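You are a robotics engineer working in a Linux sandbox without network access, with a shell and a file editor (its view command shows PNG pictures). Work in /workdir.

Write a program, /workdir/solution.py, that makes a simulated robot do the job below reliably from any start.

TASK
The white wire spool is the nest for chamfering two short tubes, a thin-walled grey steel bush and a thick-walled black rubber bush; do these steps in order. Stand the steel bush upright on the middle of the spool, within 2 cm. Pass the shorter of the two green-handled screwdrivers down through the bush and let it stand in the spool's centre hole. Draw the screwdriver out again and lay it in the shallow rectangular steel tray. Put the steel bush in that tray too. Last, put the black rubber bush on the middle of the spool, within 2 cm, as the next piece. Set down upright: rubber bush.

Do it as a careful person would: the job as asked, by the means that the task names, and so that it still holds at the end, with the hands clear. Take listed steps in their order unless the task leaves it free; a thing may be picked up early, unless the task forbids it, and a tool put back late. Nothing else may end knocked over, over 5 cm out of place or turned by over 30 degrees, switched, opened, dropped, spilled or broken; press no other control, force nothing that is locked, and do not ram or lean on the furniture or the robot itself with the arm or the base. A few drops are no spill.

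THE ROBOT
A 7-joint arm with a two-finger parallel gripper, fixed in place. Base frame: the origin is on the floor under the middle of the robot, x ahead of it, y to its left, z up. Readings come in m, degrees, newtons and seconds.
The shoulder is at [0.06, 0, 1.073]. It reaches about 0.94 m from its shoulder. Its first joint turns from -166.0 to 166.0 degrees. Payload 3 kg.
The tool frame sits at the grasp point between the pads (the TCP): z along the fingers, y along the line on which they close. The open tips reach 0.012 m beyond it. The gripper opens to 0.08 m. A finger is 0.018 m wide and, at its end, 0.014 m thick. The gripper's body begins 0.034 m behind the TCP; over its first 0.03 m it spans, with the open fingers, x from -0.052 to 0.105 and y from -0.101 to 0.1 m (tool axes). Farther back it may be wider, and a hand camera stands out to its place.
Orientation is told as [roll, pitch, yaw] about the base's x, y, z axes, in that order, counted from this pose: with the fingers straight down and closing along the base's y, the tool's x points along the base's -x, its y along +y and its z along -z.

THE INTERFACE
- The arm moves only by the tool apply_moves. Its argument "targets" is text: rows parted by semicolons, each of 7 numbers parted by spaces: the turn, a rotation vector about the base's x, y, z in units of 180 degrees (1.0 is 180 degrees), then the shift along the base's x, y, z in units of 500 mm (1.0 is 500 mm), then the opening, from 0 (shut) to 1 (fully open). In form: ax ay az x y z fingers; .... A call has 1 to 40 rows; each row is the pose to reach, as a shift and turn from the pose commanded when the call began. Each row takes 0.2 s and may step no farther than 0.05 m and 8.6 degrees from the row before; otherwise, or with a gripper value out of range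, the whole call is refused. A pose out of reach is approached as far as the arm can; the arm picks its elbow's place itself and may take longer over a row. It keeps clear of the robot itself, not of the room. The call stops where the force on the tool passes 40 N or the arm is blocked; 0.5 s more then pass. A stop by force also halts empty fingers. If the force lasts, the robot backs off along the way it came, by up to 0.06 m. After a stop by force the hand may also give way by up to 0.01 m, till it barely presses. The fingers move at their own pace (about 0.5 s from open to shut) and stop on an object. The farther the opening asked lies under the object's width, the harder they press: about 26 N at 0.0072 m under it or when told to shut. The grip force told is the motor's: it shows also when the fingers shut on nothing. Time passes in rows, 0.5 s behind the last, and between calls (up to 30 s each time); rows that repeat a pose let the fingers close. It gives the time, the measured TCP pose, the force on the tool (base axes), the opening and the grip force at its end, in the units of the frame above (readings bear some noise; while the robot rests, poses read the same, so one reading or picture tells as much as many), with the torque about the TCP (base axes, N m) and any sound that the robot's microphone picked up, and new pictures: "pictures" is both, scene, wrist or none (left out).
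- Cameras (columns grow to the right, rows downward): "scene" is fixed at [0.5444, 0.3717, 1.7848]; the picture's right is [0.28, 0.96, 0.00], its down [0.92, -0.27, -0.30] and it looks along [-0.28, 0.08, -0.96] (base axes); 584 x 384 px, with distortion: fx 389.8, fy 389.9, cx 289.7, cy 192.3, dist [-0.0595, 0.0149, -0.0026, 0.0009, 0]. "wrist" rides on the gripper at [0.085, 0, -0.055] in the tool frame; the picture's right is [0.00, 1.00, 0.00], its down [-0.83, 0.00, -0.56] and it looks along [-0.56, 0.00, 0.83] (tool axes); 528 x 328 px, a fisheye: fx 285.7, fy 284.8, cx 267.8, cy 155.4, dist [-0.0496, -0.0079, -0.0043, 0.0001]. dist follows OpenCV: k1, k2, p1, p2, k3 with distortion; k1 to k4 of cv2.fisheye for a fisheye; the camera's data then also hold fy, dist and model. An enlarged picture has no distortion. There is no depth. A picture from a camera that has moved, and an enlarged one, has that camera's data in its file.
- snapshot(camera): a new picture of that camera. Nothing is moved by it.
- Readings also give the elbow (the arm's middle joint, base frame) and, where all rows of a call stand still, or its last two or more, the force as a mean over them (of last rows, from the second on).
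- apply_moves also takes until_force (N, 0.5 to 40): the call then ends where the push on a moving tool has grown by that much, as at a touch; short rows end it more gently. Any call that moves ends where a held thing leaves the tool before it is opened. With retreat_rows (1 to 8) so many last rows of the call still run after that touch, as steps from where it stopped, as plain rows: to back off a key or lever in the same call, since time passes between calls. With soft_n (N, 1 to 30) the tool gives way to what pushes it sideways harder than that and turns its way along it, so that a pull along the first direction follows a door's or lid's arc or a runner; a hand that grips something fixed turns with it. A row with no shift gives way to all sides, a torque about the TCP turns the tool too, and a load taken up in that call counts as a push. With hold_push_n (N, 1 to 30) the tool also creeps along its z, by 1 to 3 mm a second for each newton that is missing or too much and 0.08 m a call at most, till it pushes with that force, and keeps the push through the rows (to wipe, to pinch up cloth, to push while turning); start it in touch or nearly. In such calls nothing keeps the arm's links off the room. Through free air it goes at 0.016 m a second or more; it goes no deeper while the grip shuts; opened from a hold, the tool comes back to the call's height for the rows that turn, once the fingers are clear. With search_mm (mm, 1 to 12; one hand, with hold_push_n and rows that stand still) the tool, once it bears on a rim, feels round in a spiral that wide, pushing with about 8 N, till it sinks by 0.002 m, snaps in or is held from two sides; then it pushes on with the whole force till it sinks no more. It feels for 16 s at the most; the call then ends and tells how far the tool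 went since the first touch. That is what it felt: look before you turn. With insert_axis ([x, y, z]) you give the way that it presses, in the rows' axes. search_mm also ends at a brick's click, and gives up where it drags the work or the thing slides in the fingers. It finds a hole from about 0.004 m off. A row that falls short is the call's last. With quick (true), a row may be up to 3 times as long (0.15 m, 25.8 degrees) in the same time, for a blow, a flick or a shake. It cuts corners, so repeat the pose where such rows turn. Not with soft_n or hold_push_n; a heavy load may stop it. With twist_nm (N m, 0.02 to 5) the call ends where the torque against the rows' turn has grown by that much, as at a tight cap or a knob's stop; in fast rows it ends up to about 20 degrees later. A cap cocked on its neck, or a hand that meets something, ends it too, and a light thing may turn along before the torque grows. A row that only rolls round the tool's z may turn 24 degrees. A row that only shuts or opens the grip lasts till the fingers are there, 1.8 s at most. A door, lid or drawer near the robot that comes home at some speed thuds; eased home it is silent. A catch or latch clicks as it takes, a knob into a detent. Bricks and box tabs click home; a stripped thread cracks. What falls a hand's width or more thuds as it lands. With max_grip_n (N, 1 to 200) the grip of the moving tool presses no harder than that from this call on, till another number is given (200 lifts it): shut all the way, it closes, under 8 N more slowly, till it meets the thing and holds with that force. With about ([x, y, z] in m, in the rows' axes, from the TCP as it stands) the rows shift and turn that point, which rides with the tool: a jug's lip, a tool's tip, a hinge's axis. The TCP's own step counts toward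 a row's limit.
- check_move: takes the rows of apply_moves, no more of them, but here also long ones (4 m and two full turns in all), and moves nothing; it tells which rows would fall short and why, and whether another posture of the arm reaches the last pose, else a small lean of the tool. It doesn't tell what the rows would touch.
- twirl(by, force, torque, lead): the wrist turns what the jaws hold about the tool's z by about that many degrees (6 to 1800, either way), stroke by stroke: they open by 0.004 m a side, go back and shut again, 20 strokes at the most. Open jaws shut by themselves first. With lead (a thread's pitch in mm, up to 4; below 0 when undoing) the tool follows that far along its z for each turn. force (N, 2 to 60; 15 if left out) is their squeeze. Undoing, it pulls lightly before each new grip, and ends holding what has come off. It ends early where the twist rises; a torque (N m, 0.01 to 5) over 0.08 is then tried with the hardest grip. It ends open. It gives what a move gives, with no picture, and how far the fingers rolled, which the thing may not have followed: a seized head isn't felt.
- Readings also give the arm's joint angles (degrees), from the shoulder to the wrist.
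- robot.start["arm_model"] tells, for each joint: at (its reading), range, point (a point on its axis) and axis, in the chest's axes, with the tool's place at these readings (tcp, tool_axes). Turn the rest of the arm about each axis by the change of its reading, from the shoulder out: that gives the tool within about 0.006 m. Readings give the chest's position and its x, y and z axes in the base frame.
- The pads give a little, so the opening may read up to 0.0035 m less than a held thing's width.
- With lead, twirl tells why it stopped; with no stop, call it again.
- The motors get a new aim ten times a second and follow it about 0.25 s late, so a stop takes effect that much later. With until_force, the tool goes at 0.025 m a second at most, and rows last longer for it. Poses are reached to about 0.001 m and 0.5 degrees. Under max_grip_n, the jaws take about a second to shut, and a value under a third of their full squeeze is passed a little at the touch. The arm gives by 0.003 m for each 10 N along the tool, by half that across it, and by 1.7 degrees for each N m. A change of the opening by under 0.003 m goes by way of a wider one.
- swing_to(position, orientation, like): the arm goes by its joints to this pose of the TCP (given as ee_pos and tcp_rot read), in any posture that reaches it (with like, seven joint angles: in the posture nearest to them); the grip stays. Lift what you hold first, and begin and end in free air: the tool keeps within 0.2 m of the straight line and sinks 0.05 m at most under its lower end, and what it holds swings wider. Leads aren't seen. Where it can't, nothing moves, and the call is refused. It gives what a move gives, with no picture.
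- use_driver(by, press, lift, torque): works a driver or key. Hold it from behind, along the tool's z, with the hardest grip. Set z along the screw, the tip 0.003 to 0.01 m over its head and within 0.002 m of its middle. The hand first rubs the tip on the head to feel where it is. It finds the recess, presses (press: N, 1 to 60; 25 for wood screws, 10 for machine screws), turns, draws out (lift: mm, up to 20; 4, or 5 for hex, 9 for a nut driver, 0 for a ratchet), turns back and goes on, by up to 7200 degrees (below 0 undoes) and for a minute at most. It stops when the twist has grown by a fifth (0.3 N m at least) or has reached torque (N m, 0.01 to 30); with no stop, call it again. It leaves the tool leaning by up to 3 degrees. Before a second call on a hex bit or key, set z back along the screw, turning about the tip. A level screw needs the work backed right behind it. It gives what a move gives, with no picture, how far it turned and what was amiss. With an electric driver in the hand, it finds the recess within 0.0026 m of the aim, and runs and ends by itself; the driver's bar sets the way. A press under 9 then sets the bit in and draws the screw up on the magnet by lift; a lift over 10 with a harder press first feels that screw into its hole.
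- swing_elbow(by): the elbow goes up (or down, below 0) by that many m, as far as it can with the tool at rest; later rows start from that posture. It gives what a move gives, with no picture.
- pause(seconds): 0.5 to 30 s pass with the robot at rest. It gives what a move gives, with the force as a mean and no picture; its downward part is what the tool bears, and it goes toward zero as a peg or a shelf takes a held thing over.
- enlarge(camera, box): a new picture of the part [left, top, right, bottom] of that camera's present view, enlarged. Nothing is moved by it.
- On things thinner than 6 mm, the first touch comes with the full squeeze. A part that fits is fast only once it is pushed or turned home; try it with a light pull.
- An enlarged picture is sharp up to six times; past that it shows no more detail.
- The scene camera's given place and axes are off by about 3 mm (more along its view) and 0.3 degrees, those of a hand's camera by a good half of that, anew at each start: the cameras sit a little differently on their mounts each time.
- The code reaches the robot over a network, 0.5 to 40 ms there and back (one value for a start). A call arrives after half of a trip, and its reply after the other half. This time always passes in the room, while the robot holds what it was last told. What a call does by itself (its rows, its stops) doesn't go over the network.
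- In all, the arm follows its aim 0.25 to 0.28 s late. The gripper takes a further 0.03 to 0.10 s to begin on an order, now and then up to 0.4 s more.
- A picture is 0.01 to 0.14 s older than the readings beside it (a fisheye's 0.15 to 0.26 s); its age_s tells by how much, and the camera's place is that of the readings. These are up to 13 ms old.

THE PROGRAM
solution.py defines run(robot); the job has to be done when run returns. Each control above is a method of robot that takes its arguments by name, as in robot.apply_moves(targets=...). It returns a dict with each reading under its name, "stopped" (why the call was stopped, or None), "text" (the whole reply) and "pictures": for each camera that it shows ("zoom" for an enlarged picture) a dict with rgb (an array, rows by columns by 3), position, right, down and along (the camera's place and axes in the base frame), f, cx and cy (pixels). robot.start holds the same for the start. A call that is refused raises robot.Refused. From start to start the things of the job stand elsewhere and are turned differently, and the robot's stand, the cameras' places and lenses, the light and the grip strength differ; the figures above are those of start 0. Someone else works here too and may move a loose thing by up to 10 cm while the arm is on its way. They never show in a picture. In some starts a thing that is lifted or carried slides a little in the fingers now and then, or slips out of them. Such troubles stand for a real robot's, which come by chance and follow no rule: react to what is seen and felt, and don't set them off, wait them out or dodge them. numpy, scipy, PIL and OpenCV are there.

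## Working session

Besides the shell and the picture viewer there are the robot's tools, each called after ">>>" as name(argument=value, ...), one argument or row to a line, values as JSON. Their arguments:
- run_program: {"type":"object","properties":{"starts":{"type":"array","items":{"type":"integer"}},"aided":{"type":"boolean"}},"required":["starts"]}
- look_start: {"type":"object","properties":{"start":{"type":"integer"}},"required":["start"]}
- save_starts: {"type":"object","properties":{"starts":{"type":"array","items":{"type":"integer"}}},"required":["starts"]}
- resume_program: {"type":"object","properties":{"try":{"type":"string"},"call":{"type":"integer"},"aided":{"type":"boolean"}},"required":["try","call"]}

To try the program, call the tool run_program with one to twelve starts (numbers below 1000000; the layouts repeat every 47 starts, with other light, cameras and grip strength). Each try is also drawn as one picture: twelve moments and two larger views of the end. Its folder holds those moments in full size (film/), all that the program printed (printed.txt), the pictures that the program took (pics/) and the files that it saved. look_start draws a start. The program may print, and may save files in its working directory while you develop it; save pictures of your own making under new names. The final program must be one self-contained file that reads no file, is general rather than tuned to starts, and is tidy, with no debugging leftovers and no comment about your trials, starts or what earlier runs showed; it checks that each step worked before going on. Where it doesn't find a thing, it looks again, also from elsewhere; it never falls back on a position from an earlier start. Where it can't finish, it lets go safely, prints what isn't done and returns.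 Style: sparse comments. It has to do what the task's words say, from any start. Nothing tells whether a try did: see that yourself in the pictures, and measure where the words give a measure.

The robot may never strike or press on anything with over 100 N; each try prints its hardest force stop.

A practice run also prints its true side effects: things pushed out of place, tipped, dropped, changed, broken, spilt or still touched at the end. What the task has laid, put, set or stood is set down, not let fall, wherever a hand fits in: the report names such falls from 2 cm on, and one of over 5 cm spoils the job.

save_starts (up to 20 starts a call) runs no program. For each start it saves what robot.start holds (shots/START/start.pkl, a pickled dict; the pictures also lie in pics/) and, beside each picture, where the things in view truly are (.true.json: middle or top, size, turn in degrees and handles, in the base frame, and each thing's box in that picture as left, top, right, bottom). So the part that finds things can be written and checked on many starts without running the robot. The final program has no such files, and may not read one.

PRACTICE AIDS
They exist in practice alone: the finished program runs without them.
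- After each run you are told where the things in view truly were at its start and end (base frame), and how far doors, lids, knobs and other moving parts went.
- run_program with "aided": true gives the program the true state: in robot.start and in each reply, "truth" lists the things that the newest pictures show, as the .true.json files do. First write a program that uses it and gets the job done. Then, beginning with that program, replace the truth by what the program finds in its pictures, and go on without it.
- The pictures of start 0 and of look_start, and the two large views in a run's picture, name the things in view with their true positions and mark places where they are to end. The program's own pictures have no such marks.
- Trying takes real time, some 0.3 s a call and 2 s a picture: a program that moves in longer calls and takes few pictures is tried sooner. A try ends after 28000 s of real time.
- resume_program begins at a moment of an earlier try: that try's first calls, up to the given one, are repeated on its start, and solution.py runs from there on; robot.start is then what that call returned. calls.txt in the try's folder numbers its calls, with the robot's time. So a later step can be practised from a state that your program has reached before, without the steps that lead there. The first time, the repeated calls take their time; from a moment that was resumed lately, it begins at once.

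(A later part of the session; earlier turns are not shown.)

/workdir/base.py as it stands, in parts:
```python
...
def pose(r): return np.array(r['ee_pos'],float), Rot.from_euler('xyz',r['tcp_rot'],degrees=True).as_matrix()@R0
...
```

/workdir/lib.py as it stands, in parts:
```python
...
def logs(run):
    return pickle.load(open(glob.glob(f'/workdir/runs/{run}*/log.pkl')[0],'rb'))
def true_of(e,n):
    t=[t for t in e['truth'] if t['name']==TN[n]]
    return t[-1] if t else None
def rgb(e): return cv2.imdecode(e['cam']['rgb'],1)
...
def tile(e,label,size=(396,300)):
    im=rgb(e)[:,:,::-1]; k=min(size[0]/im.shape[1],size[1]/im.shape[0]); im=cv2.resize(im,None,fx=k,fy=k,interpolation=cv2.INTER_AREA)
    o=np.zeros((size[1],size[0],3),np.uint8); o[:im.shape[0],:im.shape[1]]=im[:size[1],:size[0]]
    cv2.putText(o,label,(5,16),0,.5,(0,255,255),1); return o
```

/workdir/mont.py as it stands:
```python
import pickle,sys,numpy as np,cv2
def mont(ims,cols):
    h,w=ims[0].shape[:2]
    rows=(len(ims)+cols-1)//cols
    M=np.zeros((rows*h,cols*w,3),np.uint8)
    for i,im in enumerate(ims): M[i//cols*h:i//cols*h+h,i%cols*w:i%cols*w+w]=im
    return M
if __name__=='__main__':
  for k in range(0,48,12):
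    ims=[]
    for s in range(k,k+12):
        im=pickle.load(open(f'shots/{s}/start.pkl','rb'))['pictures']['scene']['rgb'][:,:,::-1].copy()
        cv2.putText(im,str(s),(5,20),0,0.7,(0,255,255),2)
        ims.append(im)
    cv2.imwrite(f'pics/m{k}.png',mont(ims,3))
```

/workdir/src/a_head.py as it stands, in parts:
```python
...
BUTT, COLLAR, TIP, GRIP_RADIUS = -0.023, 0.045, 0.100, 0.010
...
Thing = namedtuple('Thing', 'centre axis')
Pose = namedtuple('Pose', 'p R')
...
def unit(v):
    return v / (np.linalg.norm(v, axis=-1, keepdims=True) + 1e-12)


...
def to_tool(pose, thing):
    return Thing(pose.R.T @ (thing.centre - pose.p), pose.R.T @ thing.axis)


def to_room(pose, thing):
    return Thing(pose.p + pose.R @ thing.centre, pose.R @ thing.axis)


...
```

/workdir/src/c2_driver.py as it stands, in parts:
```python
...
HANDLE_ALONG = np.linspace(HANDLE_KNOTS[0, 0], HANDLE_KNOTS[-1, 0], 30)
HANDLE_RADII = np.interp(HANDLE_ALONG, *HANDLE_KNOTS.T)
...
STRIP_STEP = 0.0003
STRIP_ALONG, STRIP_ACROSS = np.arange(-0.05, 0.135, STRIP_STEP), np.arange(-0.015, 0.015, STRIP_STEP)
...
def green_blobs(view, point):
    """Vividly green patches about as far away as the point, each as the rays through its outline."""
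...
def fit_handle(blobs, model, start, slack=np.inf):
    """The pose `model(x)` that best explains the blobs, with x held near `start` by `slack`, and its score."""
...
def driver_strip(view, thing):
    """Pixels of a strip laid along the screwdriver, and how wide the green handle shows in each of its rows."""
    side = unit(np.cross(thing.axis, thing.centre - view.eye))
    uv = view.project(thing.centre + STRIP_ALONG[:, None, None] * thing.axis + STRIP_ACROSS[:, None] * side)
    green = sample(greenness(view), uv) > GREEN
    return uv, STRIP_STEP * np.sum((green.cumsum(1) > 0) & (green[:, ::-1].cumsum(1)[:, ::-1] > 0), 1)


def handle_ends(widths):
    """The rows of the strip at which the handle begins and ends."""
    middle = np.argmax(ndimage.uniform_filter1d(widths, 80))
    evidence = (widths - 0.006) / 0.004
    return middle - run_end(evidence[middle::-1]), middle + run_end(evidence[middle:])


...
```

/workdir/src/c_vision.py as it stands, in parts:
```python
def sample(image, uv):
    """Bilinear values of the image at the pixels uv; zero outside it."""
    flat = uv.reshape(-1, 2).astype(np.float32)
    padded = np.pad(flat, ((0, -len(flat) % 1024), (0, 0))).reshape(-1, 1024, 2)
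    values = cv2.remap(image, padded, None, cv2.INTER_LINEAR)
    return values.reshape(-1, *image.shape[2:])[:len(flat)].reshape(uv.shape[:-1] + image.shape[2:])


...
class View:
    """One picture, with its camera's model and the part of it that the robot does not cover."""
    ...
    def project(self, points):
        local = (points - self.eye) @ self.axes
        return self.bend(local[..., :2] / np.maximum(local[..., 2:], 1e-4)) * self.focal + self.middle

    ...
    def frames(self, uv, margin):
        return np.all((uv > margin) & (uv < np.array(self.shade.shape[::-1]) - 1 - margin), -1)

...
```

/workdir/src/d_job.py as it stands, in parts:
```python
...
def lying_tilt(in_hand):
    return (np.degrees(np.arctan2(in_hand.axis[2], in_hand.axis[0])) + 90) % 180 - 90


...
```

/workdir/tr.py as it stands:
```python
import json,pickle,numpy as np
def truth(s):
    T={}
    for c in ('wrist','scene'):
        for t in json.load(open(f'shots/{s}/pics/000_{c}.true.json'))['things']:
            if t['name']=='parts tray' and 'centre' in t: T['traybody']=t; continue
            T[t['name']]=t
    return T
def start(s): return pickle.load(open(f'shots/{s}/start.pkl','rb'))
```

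```bash
cd /workdir && grep -v -E "find_spool|find_tray" runs/010_start31/log.txt | awk '$1>363 && $1<420' | cut -c1-170 | head -50; grep "bush #" runs/010_start6/log.txt | awk '$1>490' | sort -k4 -r | head -4; python - <<'E'
from lib import *
L=logs('010_start31'); L6=logs('010_start6')
n=len(L); print(n)
cv2.imwrite('pics/a.png',mont([tile(L[i],f'31#{i}') for i in (58,59,60,61,62,63,n-2,n-1)]+[tile(L6[i],f'6#{i}') for i in (83,84,89,90)],4))
E
```

```text
 363.5    STOP stopped in row 13: the held thing left the tool; t [0.4339, 0.557, 0.8527] [-0.9, 0.6, -0.9] 0.0002
 363.5 recover the steel bush slipped out of the fingers (529s)
 367.4 look steel (533s)
 368.5     bush #60 0.23 steel lying [0.41  0.528 0.776]
 368.5     bush #61 0.17 steel up [0.513 0.675 0.774]
 368.5     bush #62 0.16 steel up [0.43  0.592 0.774]
 368.5     bush #63 0.12 rubber lying [0.45  0.605 0.775]
 368.5     bush #64 -0.11 rubber up [0.523 0.543 0.773]
 368.5   find steel #64 False  
 374.2     bush #66 0.27 steel lying [0.409 0.528 0.776]
 374.2     bush #67 0.51 steel lying [0.409 0.531 0.776]
 374.2   find steel #67 True [0.409 0.531 0.776] [1. 0. 0.] [0.9 1.7 0.8] tilt 90 [0.76, 0.791]
 375.9     bush #69 0.23 rubber up [0.416 0.525 0.773]
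 375.9     bush #70 0.15 steel lying [0.436 0.586 0.78 ]
 375.9     bush #70 0.09 steel lying [0.427 0.445 0.831]
 375.9     bush #71 0.15 steel lying [0.459 0.612 0.776]
 375.9     bush #72 0.11 steel lying [0.48  0.633 0.776]
 375.9     bush #73 0.04 steel up [0.404 0.687 0.774]
 375.9   find steel #73 False  
 382.8     bush #75 0.75 rubber up [0.586 0.389 0.773]
 382.8     bush #76 0.71 rubber up [0.586 0.389 0.773]
 382.8     bush #77 0.46 steel lying [0.405 0.529 0.776]
 382.8   find steel #77 True [0.405 0.529 0.776] [ 1.    -0.017  0.   ] [-2.9  0.1  0.8] tilt 90 [0.76, 0.791]
 382.8 look tray (572s)
 385.7   find tray #78 True [0.399 0.701 0.785] [-0.713  0.701  0.   ] [-3.7  0.9] tilt 0 [0.76, 0.785]
 385.7 pick steel in_tray (576s)
 385.7   grasp cost 12.73
 385.7 look steel (578s)
 403.6     bush #80 0.62 steel lying [0.407 0.526 0.776]
 403.6   find steel #80 True [0.407 0.526 0.776] [ 1.    -0.017  0.   ] [-0.9 -2.7  0.8] tilt 90 [0.76, 0.791]
 403.6   grasp cost 21.10
 403.6 recover no hand pose is both in reach and clear (600s)
 407.8 look tray (603s)
 410.8   find tray #81 True [0.398 0.7   0.785] [-0.706  0.709  0.   ] [-5.2  0.3] tilt 0 [0.76, 0.785]
 410.8 pick steel in_tray (608s)
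 410.8   grasp cost 21.41
 410.8 look steel (611s)
 417.2     bush #83 0.60 steel lying [0.408 0.527 0.776]
 417.2   find steel #83 True [0.408 0.527 0.776] [ 1.    -0.017  0.   ] [ 0.1 -2.5  0.8] tilt 90 [0.76, 0.791]
 417.2   grasp cost 21.54
 417.2 recover no hand pose is both in reach and clear (620s)
 503.3     bush #97 0.84 rubber up [0.422 0.52  0.828]
 497.2     bush #92 0.77 rubber up [0.421 0.518 0.828]
 503.3     bush #98 0.42 steel up [0.545 0.58  0.774]
 491.5     bush #84 0.42 rubber up [0.546 0.575 0.777]
142
```

View /workdir/pics/a.png

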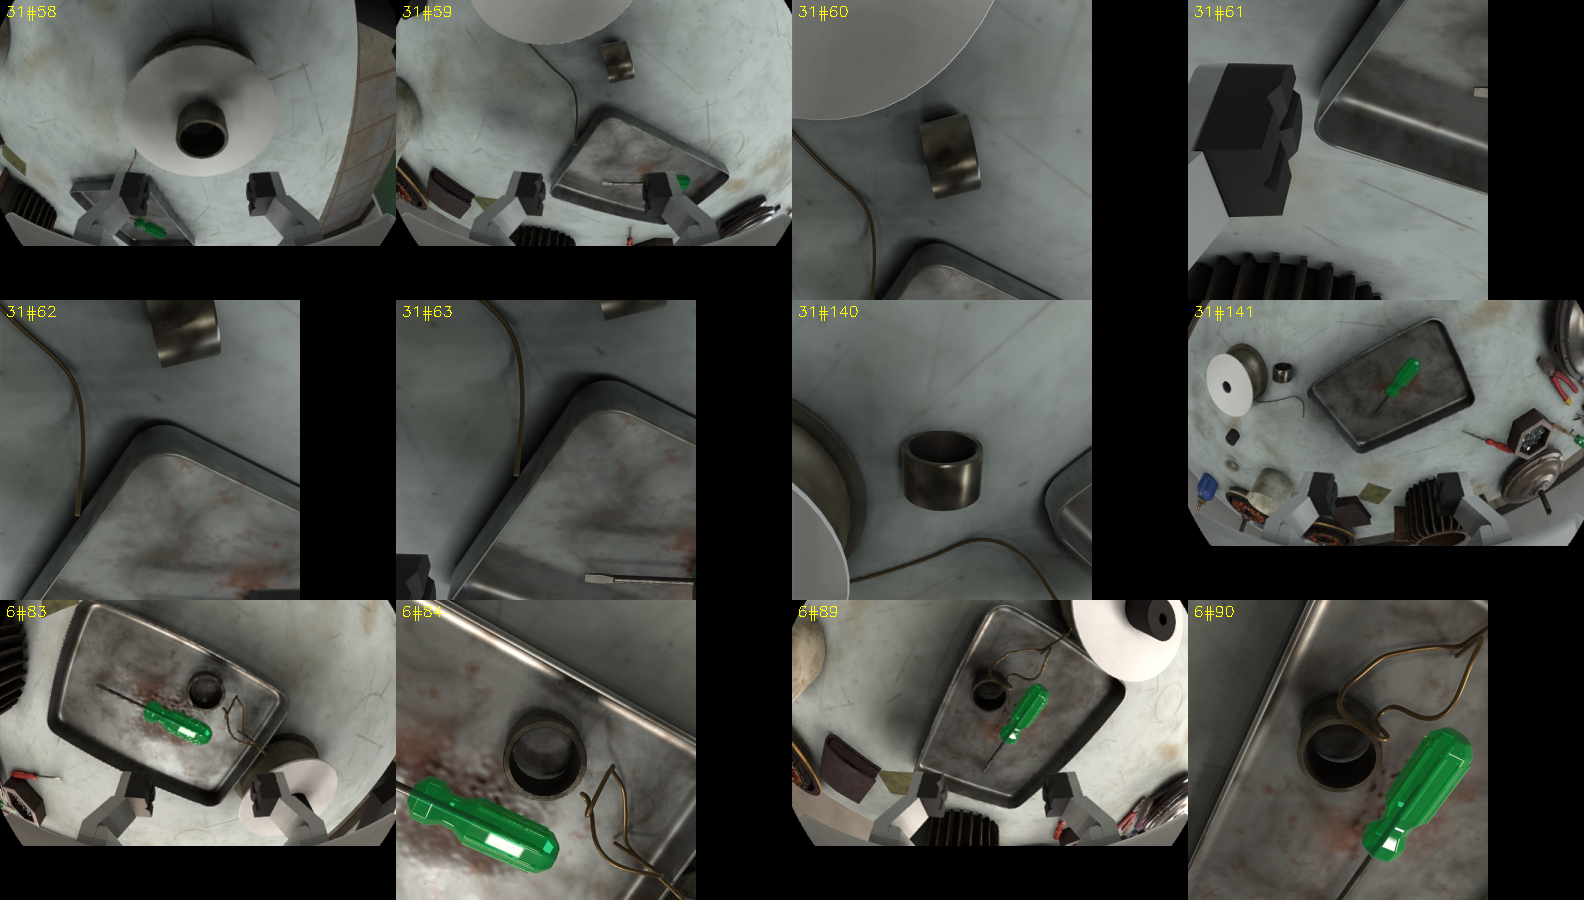

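```bash
cd /workdir && cat > t10.py <<'E'
from lib import *
def model_outline():
    angles=np.radians(np.arange(0,360,0.5))
    pts=(np.c_[HANDLE_ALONG,0*HANDLE_ALONG][:,None]+HANDLE_RADII[:,None,None]*np.c_[np.cos(angles),np.sin(angles)]).reshape(-1,2)
    return pts
def handle_profile():
    along = np.r_[BUTT + np.array([0, 0, 0, 0.0005, 0.0015, 0.003]), np.linspace(-0.018, 0.041, 40), COLLAR - np.array([0.003, 0.0015, 0.0005, 0, 0, 0])]
    half = np.sqrt(np.maximum(0, HANDLE_RADII ** 2 - (along[:, None] - HANDLE_ALONG) ** 2)).max(1)
    return along,half
# outline: walk round the sphere chain
ring=np.radians(np.arange(0,360,4.0))
def outline0():
    g=np.stack(np.meshgrid(np.arange(-0.03,0.05,0.0001),np.arange(-0.012,0.0121,0.0001)),-1)
    d=(np.hypot(g[...,:1]-HANDLE_ALONG,g[...,1:])-HANDLE_RADII).min(-1)
    c=cv2.findContours((d<0).astype(np.uint8),cv2.RETR_EXTERNAL,cv2.CHAIN_APPROX_NONE)[0][0][::10,0]
    p=g[c[:,1],c[:,0]]; t=unit(np.roll(p,-1,0)-np.roll(p,1,0))
    return p,np.c_[-t[:,1],t[:,0]]
OUT,NORM=outline0()
if (NORM*(OUT-[0.011,0])).sum()<0: NORM=-NORM
def plane(pose,ih): return pose.p+pose.R@ih.centre, np.array([pose.R@ih.axis,pose.R[:,1]])
def trace(view,pose,ih,outline,reach=0.0016):
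    c,F=plane(pose,ih); t=np.linspace(-reach,reach,17)
    pts=c+(outline[:,None]+t[:,None]*NORM[:,None])@F
    uv=view.project(pts)
    ch=sample(view.rgb@np.float32([-0.7,1,-0.3]),uv)
    i,o=ch[:,:4].mean(1,keepdims=True),ch[:,-4:].mean(1,keepdims=True)
    al=((ch-o)/np.maximum(i-o,1)).clip(0,1)
    off=(al.mean(1)-.5)*2*reach*17/16
    w=np.clip((i-o)[:,0]/25-0.3,0,1)*view.frames(uv,1).all(1)
    return outline+(off*(w>0))[:,None]*NORM,w
def learn(view,pose,ih):
    o=OUT
    for r in (0.003,0.002,0.0016): o,w=trace(view,pose,ih,o,r)
    return o,w
def moved(ih,x):
    turn=Rotation.from_euler('y',x[2]*20)
    return Thing(turn.apply(ih.centre)+[x[0],0,x[1]],turn.apply(ih.axis))
def track(view,pose,ih,ref,x0=None):
    o,w0=ref; x=np.zeros(4); eye=pose.R.T@(view.eye-pose.p)
    if x0 is not None: x[:3]=x0
    for r in (0.003,0.002,0.0016,0.0016):
        h=moved(ih,x); seen,w=trace(view,pose,h,o,r); w=w*w0
        rays=h.centre+seen@[h.axis,[0,1,0]]-eye
        def res(x):
            c,a=moved(ih,x); n=np.cross(a,[0,1,0])
            p=eye-c+rays*((c-eye)@n/(rays@n))[:,None]
            e=(((np.c_[p@a,p[:,1]]-o)*NORM).sum(1)-x[3])/0.0002
            return np.r_[0.5*w*e/(1+e*e)**.3,x/[.005,.005,.007,.0001]]
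        f=optimize.least_squares(res,x,x_scale=1e-3); x=f.x
    return moved(ih,x),x,f.cost,res(np.zeros(4))@res(np.zeros(4))/2
def coarse(v,P,ih):
    bl=green_blobs(v,P.p)
    def model(x):
        c,a=moved(ih,x); return to_room(P,Thing(c+[0,x[3],0],a))
    s,t=max((fit_handle([b],model,np.zeros(4),0.004) for b in bl),key=lambda f:f[0])
    t=to_tool(P,t); d=np.radians(lying_tilt(ih)-lying_tilt(t)); m=moved(ih,[0,0,d/20])
    return np.array([(t.centre-m.centre)[0],(t.centre-m.centre)[2],d/20])
if __name__=='__main__':
  for run in sys.argv[1:]:
    L=logs(run); ref=None; prev=False
    for i,e in enumerate(L):
        if e['held']!='driver': prev=False; continue
        v=View('wrist',dict(e['cam'],rgb=rgb(e))); P=Pose(e['p'],e['R']); t=true_of(e,'driver')
        if e['zoom'] or not t or 'tilt' not in t: continue
        if not prev:
            prev=True; ih=Thing(*e['in_hand']); ih=Thing(ih.centre*[1,0,1],unit(ih.axis*[1,0,1]))
            if t['tilt']<5: ref=learn(v,P,ih); print(run,i,'learn',ref[1].mean().round(2))
        if ref is None: continue
        h,x,c,c0=track(v,P,ih,ref,coarse(v,P,ih))
        def er(h): r=to_room(P,h); return ((P.R.T@(r.centre+.0385*r.axis-t['centre']))*1e3).round(1)[[0,2]]
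        print('  ',run[-3:],i,'prior err',er(ih),'new',er(h),'dang %.1f'%(lying_tilt(h)-lying_tilt(ih)),'mid shift',((h.centre+.0385*h.axis-ih.centre-.0385*ih.axis)*1e3).round(1)[[0,2]],'d %.2f cost %.0f %.0f'%(x[3]*1e3,c,c0),'tilt',t['tilt'],'est %.0f'%np.degrees(np.arcsin(min(1,abs(to_room(P,h).axis[2])))))
E
python t10.py 009 010_start2 010_start17 010_start31 010_start6 | cut -c1-150 | awk 'NR%1==0' | grep -v " 17 2[5689]\| 17 3[124578]" | head -100
```

```text
009 54 learn 1.0
   009 54 prior err [0.3 0.8] new [0.4 0.7] dang 0.0 mid shift [ 0.1 -0.1] d -0.01 cost 0 0 tilt 0 est 0
   009 55 prior err [0.4 1. ] new [-1.5  5.1] dang 7.4 mid shift [-1.9  4.1] d 0.04 cost 31 34 tilt 90 est 83
   009 56 prior err [0.5 0.1] new [-3.2  3.1] dang 3.9 mid shift [-3.7  3. ] d -0.01 cost 17 20 tilt 90 est 86
   009 63 prior err [ 0.7 -1.3] new [0.8 0.1] dang 2.6 mid shift [0.1 1.4] d -0.04 cost 9 15 tilt 87 est 88
   009 64 prior err [ 0. -2.] new [-0.9  0.4] dang 3.3 mid shift [-1.   2.4] d 0.04 cost 25 31 tilt 33 est 3
010_start2 19 learn 0.88
   rt2 19 prior err [-0.3 -0.1] new [-0.  -0.4] dang -0.4 mid shift [ 0.2 -0.3] d -0.01 cost 1 1 tilt 0 est 1
010_start2 25 learn 1.0
   rt2 25 prior err [-0.8 -1.1] new [-0.8 -1. ] dang 0.5 mid shift [-0.1  0.1] d -0.01 cost 1 2 tilt 0 est 0
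   rt2 26 prior err [-1.  -0.8] new [-0.7 -0.1] dang 1.0 mid shift [0.3 0.8] d 0.02 cost 15 18 tilt 87 est 88
   rt2 27 prior err [-1.  -0.4] new [-0.4 -0.9] dang -0.9 mid shift [ 0.6 -0.5] d -0.02 cost 3 6 tilt 88 est 87
   rt2 32 prior err [-13.7  -8.4] new [ 1.3 -5.3] dang -2.7 mid shift [15.   3.1] d 0.00 cost 27 161 tilt 88 est 84
   rt2 33 prior err [-14.3 -11.5] new [-0.8 -1.3] dang 2.9 mid shift [13.5 10.2] d 0.01 cost 15 224 tilt 46 est 4
010_start17 23 learn 1.0
   t17 23 prior err [1.5 0.6] new [1.8 0.2] dang 0.5 mid shift [ 0.3 -0.4] d -0.04 cost 2 5 tilt 0 est 1
   t17 24 prior err [1.5 0.6] new [ 4.5 -2.1] dang -1.3 mid shift [ 2.9 -2.7] d -0.06 cost 8 25 tilt 89 est 88
   t17 25 prior err [0.7 1.2] new [1.2 1.6] dang 1.3 mid shift [0.6 0.4] d -0.00 cost 4 12 tilt 39 est 41
   t17 27 prior err [0.8 1. ] new [2.4 0.1] dang -0.1 mid shift [ 1.7 -0.9] d -0.06 cost 16 21 tilt 89 est 89
   t17 28 prior err [1.  1.2] new [1.4 0.9] dang 1.5 mid shift [ 0.4 -0.3] d -0.08 cost 6 12 tilt 40 est 41
   t17 30 prior err [0.7 0.4] new [ 2.7 -0.7] dang -1.6 mid shift [ 2.  -1.1] d -0.05 cost 6 17 tilt 90 est 89
   t17 31 prior err [0.8 1.2] new [0.8 1.1] dang 1.7 mid shift [ 0.1 -0. ] d -0.05 cost 8 14 tilt 39 est 42
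   t17 33 prior err [1.5 1. ] new [3.4 0.1] dang -0.2 mid shift [ 1.9 -0.9] d -0.07 cost 10 18 tilt 90 est 90
   t17 34 prior err [1.2 1.4] new [1.4 1.9] dang 2.1 mid shift [0.2 0.5] d -0.04 cost 11 16 tilt 39 est 42
   t17 36 prior err [0.5 0.7] new [1.7 1.1] dang 2.2 mid shift [1.2 0.3] d -0.06 cost 18 23 tilt 90 est 88
   t17 37 prior err [0.9 0.9] new [1.3 0.9] dang 1.7 mid shift [ 0.3 -0. ] d -0.05 cost 7 13 tilt 39 est 42
   t17 39 prior err [1.4 0.7] new [2.2 1.4] dang 2.4 mid shift [0.8 0.7] d -0.04 cost 19 23 tilt 90 est 87
   t17 40 prior err [1.  0.9] new [0.3 5.2] dang 6.3 mid shift [-0.7  4.3] d 0.01 cost 29 42 tilt 0 est 7
010_start17 46 learn 1.0
   t17 46 prior err [1.8 1.2] new [2. 1.] dang 0.3 mid shift [ 0.2 -0.2] d -0.03 cost 1 3 tilt 0 est 0
   t17 47 prior err [2.  1.5] new [ 3.4 -0.5] dang -1.2 mid shift [ 1.4 -2. ] d -0.06 cost 6 10 tilt 89 est 87
   t17 48 prior err [2.1 0.7] new [ 2.8 -1.8] dang -0.5 mid shift [ 0.7 -2.5] d 0.03 cost 22 33 tilt 40 est 39
   t17 50 prior err [1.9 0.9] new [ 3.6 -0.8] dang -0.8 mid shift [ 1.7 -1.7] d -0.07 cost 6 12 tilt 89 est 88
   t17 51 prior err [1.6 1. ] new [ 2.4 -0.7] dang -0.7 mid shift [ 0.8 -1.8] d -0.00 cost 10 13 tilt 89 est 89
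   t17 58 prior err [ 1.4 -3. ] new [2.3 1.5] dang 7.2 mid shift [0.9 4.6] d 0.03 cost 10 40 tilt 88 est 89
   t17 59 prior err [ 1.2 -3.5] new [ 1.2 -0.4] dang 6.9 mid shift [0.  3.1] d 0.03 cost 25 60 tilt 19 est 1
010_start31 23 learn 0.98
   t31 23 prior err [ 0.7 -0.2] new [ 0.8 -0.3] dang 0.1 mid shift [ 0.1 -0.1] d -0.01 cost 0 1 tilt 1 est 0
   t31 24 prior err [0.6 0.5] new [-3.2  7.2] dang -0.4 mid shift [-3.9  6.7] d -0.03 cost 11 29 tilt 85 est 85
   t31 25 prior err [0.7 0.6] new [-1.1  3.3] dang 4.9 mid shift [-1.8  2.6] d 0.07 cost 23 27 tilt 40 est 44
   t31 27 prior err [1.  0.9] new [-2.1  6.9] dang 9.9 mid shift [-3.1  6. ] d -0.09 cost 11 17 tilt 86 est 84
   t31 28 prior err [ 1.6 -1.9] new [-1.4  4. ] dang 8.5 mid shift [-3.   5.9] d 0.05 cost 31 34 tilt 42 est 48
   t31 30 prior err [ 1.  -1.8] new [-1.3  4.1] dang 8.8 mid shift [-2.3  5.9] d -0.10 cost 16 26 tilt 88 est 86
   t31 31 prior err [ 1.3 -2. ] new [-1.8  4. ] dang 9.5 mid shift [-3.2  6. ] d 0.05 cost 36 38 tilt 42 est 49
   t31 33 prior err [ 1.2 -1.8] new [-0.3  3.4] dang 6.8 mid shift [-1.5  5.2] d -0.08 cost 18 29 tilt 88 est 87
   t31 34 prior err [ 0.1 -4.2] new [-1.4  3. ] dang 8.2 mid shift [-1.5  7.2] d 0.05 cost 35 61 tilt 42 est 48
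   t31 36 prior err [ 0.9 -6.8] new [ 4.  -5.8] dang -5.1 mid shift [3.1 1. ] d -0.04 cost 12 39 tilt 91 est 81
   t31 37 prior err [ 0.4 -7.1] new [-0.3 -0.3] dang 4.3 mid shift [-0.7  6.8] d 0.04 cost 38 77 tilt 45 est 44
   t31 39 prior err [ 1.2 -6.8] new [ 6.3 -7.8] dang -6.7 mid shift [ 5.1 -1. ] d -0.05 cost 14 39 tilt 94 est 82
   t31 40 prior err [ 0.5 -6.6] new [ 1.1 -1. ] dang 2.6 mid shift [0.6 5.7] d -0.05 cost 11 74 tilt 4 est 2
010_start31 46 learn 0.95
   t31 46 prior err [0.6 0.2] new [0.6 0.2] dang 0.2 mid shift [ 0. -0.] d -0.01 cost 0 1 tilt 0 est 0
   t31 47 prior err [1.3 0.4] new [-1.2  6. ] dang 10.8 mid shift [-2.5  5.6] d -0.04 cost 13 20 tilt 88 est 82
   t31 48 prior err [0.5 0.1] new [-9.1  5.4] dang 3.8 mid shift [-9.6  5.4] d -0.06 cost 6 15 tilt 89 est 88
   t31 53 prior err [-0.8  1.8] new [-2.9  6.9] dang 6.8 mid shift [-2.   5.1] d -0.00 cost 7 12 tilt 86 est 85
   t31 54 prior err [-1.5  1.9] new [-5.8  7.8] dang 6.6 mid shift [-4.3  5.9] d -0.04 cost 16 33 tilt 6 est 4
010_start6 44 learn 1.0
   rt6 44 prior err [ 0.  -0.8] new [ 0.1 -0.9] dang -0.1 mid shift [ 0.1 -0.1] d -0.01 cost 0 0 tilt 0 est 0
   rt6 45 prior err [-1.6 -3. ] new [ 2.7 -2.7] dang -1.8 mid shift [4.3 0.3] d -0.02 cost 10 66 tilt 90 est 88
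   rt6 46 prior err [-1.8 -3. ] new [ 1.4 -1.1] dang -1.0 mid shift [3.2 1.9] d 0.02 cost 6 68 tilt 41 est 40
   rt6 48 prior err [-1.  -3.1] new [1.3 0.4] dang 2.3 mid shift [2.3 3.5] d 0.00 cost 23 72 tilt 92 est 87
   rt6 49 prior err [-1.4 -3.4] new [ 0.3 -0.4] dang 0.7 mid shift [1.7 3. ] d 0.01 cost 13 60 tilt 41 est 41
   rt6 51 prior err [-1.9 -3. ] new [ 2.  -1.6] dang -1.0 mid shift [3.9 1.3] d -0.08 cost 13 62 tilt 92 est 90
   rt6 52 prior err [-1.7 -3.1] new [-0.1  1.1] dang 2.4 mid shift [1.6 4.2] d 0.03 cost 19 67 tilt 41 est 42
   rt6 54 prior err [-1.2 -3.3] new [ 2.3 -1.3] dang -0.3 mid shift [3.6 2.1] d -0.10 cost 17 62 tilt 93 est 88
   rt6 55 prior err [-1.9 -2.9] new [-3.1  1.1] dang 0.3 mid shift [-1.3  4. ] d -0.05 cost 10 28 tilt 89 est 89
   rt6 60 prior err [ 1.4 -3.3] new [ 1.7 -2.6] dang 2.6 mid shift [0.4 0.7] d 0.01 cost 12 19 tilt 88 est 87
   rt6 61 prior err [ 1.2 -3.3] new [ 2.1 -3.3] dang 2.9 mid shift [ 0.9 -0. ] d 0.04 cost 17 40 tilt 16 est 1
```

```bash
cd /workdir && cat > t11.py <<'E'
from lib import *
def ends2(view,thing):
    uv,widths=driver_strip(view,thing)
    b,c=handle_ends(widths)
    ch=sample(view.rgb@np.float32([-0.7,1,-0.3]),uv[:,np.abs(STRIP_ACROSS)<0.007])
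    prof=np.quantile(ch,0.75,axis=1); out=[]
    for row,way in ((b,-1),(c,1)):
        p=prof[(row+way*np.arange(-10,11)).clip(0,len(prof)-1)]
        al=((p-p[-4:].mean())/max(1,p[:5].mean()-p[-4:].mean())).clip(0,1)
        out.append(STRIP_ALONG[row]+way*(al.sum()-10.5)*STRIP_STEP)
    return np.array(out),STRIP_ALONG[[b,c]]
for run in sys.argv[1:]:
    L=logs(run); prev=False
    for i,e in enumerate(L):
        if e['held']!='driver': prev=False; continue
        v=View('wrist',dict(e['cam'],rgb=rgb(e))); P=Pose(e['p'],e['R']); t=true_of(e,'driver')
        if e['zoom'] or not t or 'tilt' not in t: continue
        if not prev:
            prev=True; ih=Thing(*e['in_hand']); ih=Thing(ih.centre*[1,0,1],unit(ih.axis*[1,0,1])); print(run,i,'new',ends2(v,to_room(P,ih))[0]*1e3,'lean %.0f'%lying_tilt(ih)); ref=ends2(v,to_room(P,ih))
        r=to_room(P,ih); d=(t['centre']-(r.centre+.0385*r.axis))*1e3; n=np.cross(r.axis,P.R[:,1])
        a,b=ends2(v,r)
        if a[1]>0.03: print('   ',i,'true along %.1f depth %.1f'%(d@r.axis,d@n),'half',((a-ref[0])*1e3).round(1),'thr',((b-ref[1])*1e3).round(1))
E
python t11.py 009 010_start2 010_start17 010_start31 010_start6
```

```text
009 54 new [-23.716  44.897] lean 40
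    54 true along -0.7 depth -0.4 half [0. 0.] thr [0. 0.]
    55 true along -0.9 depth -0.5 half [ 1.  -0.1] thr [1.2 0. ]
009 63 new [-24.141  45.483] lean 20
    63 true along -0.2 depth 1.5 half [0. 0.] thr [0. 0.]
    64 true along 0.6 depth 1.9 half [-1.  -0.3] thr [-1.2 -0.3]
010_start2 19 new [-34.734  45.674] lean -0
    19 true along 0.3 depth 0.1 half [0. 0.] thr [0. 0.]
010_start2 25 new [-26.339  44.327] lean 25
    25 true along 1.2 depth 0.7 half [0. 0.] thr [0. 0.]
    26 true along 1.2 depth 0.3 half [1.4 0.8] thr [1.8 0.6]
010_start2 32 new [-8.723 59.552] lean 20
    32 true along 15.7 depth 3.3 half [0. 0.] thr [0. 0.]
    33 true along 17.4 depth 6.0 half [0.6 1. ] thr [0.6 0.9]
010_start17 23 new [-26.008  45.673] lean 40
    23 true along -1.5 depth 0.5 half [0. 0.] thr [0. 0.]
    24 true along -1.6 depth 0.5 half [0.3 0.8] thr [0.6 0.9]
    25 true along -1.3 depth -0.5 half [0.5 0.4] thr [0.6 0.6]
    27 true along -1.2 depth -0.3 half [1.8 0.7] thr [2.4 0.6]
    28 true along -1.6 depth -0.2 half [-0.8 -0.3] thr [-0.9  0. ]
    30 true along -0.7 depth 0.1 half [2.1 0.9] thr [2.7 0.9]
    31 true along -1.3 depth -0.4 half [-0.9 -0.5] thr [-0.9 -0.3]
    33 true along -1.8 depth 0.2 half [1.7 1. ] thr [2.4 0.9]
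    34 true along -1.8 depth -0.3 half [-0.5 -0.1] thr [-0.6  0.3]
    36 true along -0.9 depth -0.2 half [1.7 0.8] thr [2.4 0.6]
    37 true along -1.3 depth -0.1 half [-0.6 -0.2] thr [-0.6  0. ]
    39 true along -1.5 depth 0.4 half [2.  0.8] thr [2.7 0.6]
    40 true along -1.4 depth -0.1 half [1.5 1.4] thr [1.2 1.2]
010_start17 46 new [-25.811  45.622] lean 40
    46 true along -2.2 depth 0.3 half [0. 0.] thr [0. 0.]
    47 true along -2.5 depth 0.2 half [ 0.8 -0.1] thr [1.5 0. ]
    48 true along -2.0 depth 0.8 half [-1.9 -1.1] thr [-1.8 -0.6]
    50 true along -2.0 depth 0.5 half [1.  0.3] thr [1.8 0.3]
010_start17 58 new [-26.679  48.345] lean 16
    58 true along -0.5 depth 3.3 half [0. 0.] thr [0. 0.]
    59 true along -0.2 depth 3.7 half [-2.6 -1.3] thr [-3.  -1.2]
010_start31 23 new [-24.1   44.34] lean 39
    23 true along -0.4 depth 0.6 half [0. 0.] thr [0. 0.]
    24 true along -0.8 depth 0.0 half [0.2 0.1] thr [0.9 0. ]
    25 true along -1.0 depth -0.0 half [-0.4 -0.6] thr [-0.3 -0.3]
    27 true along -1.3 depth -0.0 half [-0.   0.2] thr [0.9 0.3]
    28 true along -0.0 depth 2.5 half [0.8 0.1] thr [1.2 0.6]
    30 true along 0.4 depth 2.1 half [1.5 0.6] thr [1.8 0.6]
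    31 true along 0.2 depth 2.4 half [ 0.6 -0.1] thr [0.9 0.3]
    33 true along 0.2 depth 2.1 half [1.2 1.2] thr [2.1 1.2]
    34 true along 2.6 depth 3.3 half [3. 2.] thr [3.3 2.4]
    36 true along 3.6 depth 5.8 half [5.8 3.8] thr [6.  3.9]
    37 true along 4.3 depth 5.7 half [4.6 2.8] thr [5.1 3.3]
    39 true along 3.4 depth 6.1 half [5.5 4.1] thr [6.  3.9]
    40 true along 3.9 depth 5.4 half [4.8 3.4] thr [4.8 3.3]
010_start31 46 new [-23.911  44.011] lean 40
    46 true along -0.6 depth 0.2 half [0. 0.] thr [0. 0.]
    47 true along -1.2 depth 0.6 half [-0.5  0. ] thr [1.2 0.3]
010_start31 53 new [-25.397  44.986] lean 21
    53 true along 0.1 depth -2.0 half [0. 0.] thr [0. 0.]
    54 true along 0.7 depth -2.3 half [-0.6 -1.1] thr [-1.2 -0.9]
010_start6 24 new [-20.666  46.847] lean 20
    24 true along -2.2 depth 17.7 half [0. 0.] thr [0. 0.]
    25 true along -1.3 depth 17.6 half [2.  0.1] thr [2.1 0.3]
    26 true along -1.2 depth 17.4 half [-1.2 -0.6] thr [-0.9 -0.6]
    28 true along -0.1 depth 16.0 half [3.1 1.1] thr [3.  0.9]
    29 true along -0.1 depth 19.0 half [1.2 0.7] thr [1.5 0.9]
    31 true along -0.5 depth 19.4 half [3.6 1.5] thr [3.9 1.2]
    32 true along 2.4 depth 16.7 half [4.1 2.7] thr [4.5 2.7]
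    34 true along 1.9 depth 19.2 half [6.9 3.8] thr [7.2 3.6]
    35 true along 2.3 depth 19.7 half [4.  2.6] thr [4.5 2.7]
    37 true along 4.3 depth 19.9 half [9.4 5.5] thr [9.9 5.4]
    38 true along 4.6 depth 20.0 half [6.1 3.7] thr [6.6 3.9]
010_start6 44 new [-24.297  45.168] lean 40
    44 true along 0.5 depth 0.6 half [0. 0.] thr [0. 0.]
    45 true along 3.2 depth 1.3 half [3.2 3.9] thr [3.3 3.9]
    46 true along 3.3 depth 1.2 half [4.1 3.9] thr [4.2 3.9]
    48 true along 2.8 depth 1.8 half [3.6 3.9] thr [4.2 3.9]
    49 true along 3.3 depth 1.7 half [3.5 2.8] thr [3.6 3. ]
    51 true along 3.4 depth 1.0 half [5.2 4.1] thr [5.4 3.9]
    52 true along 3.2 depth 1.3 half [3.7 3.3] thr [3.9 3.6]
    54 true along 3.1 depth 1.8 half [5.4 4.2] thr [5.7 3.9]
010_start6 60 new [-26.349  45.957] lean 18
    60 true along -0.3 depth 3.6 half [0. 0.] thr [0. 0.]
    61 true along -0.1 depth 3.5 half [-0.6 -0.3] thr [-0.9 -0.3]
```

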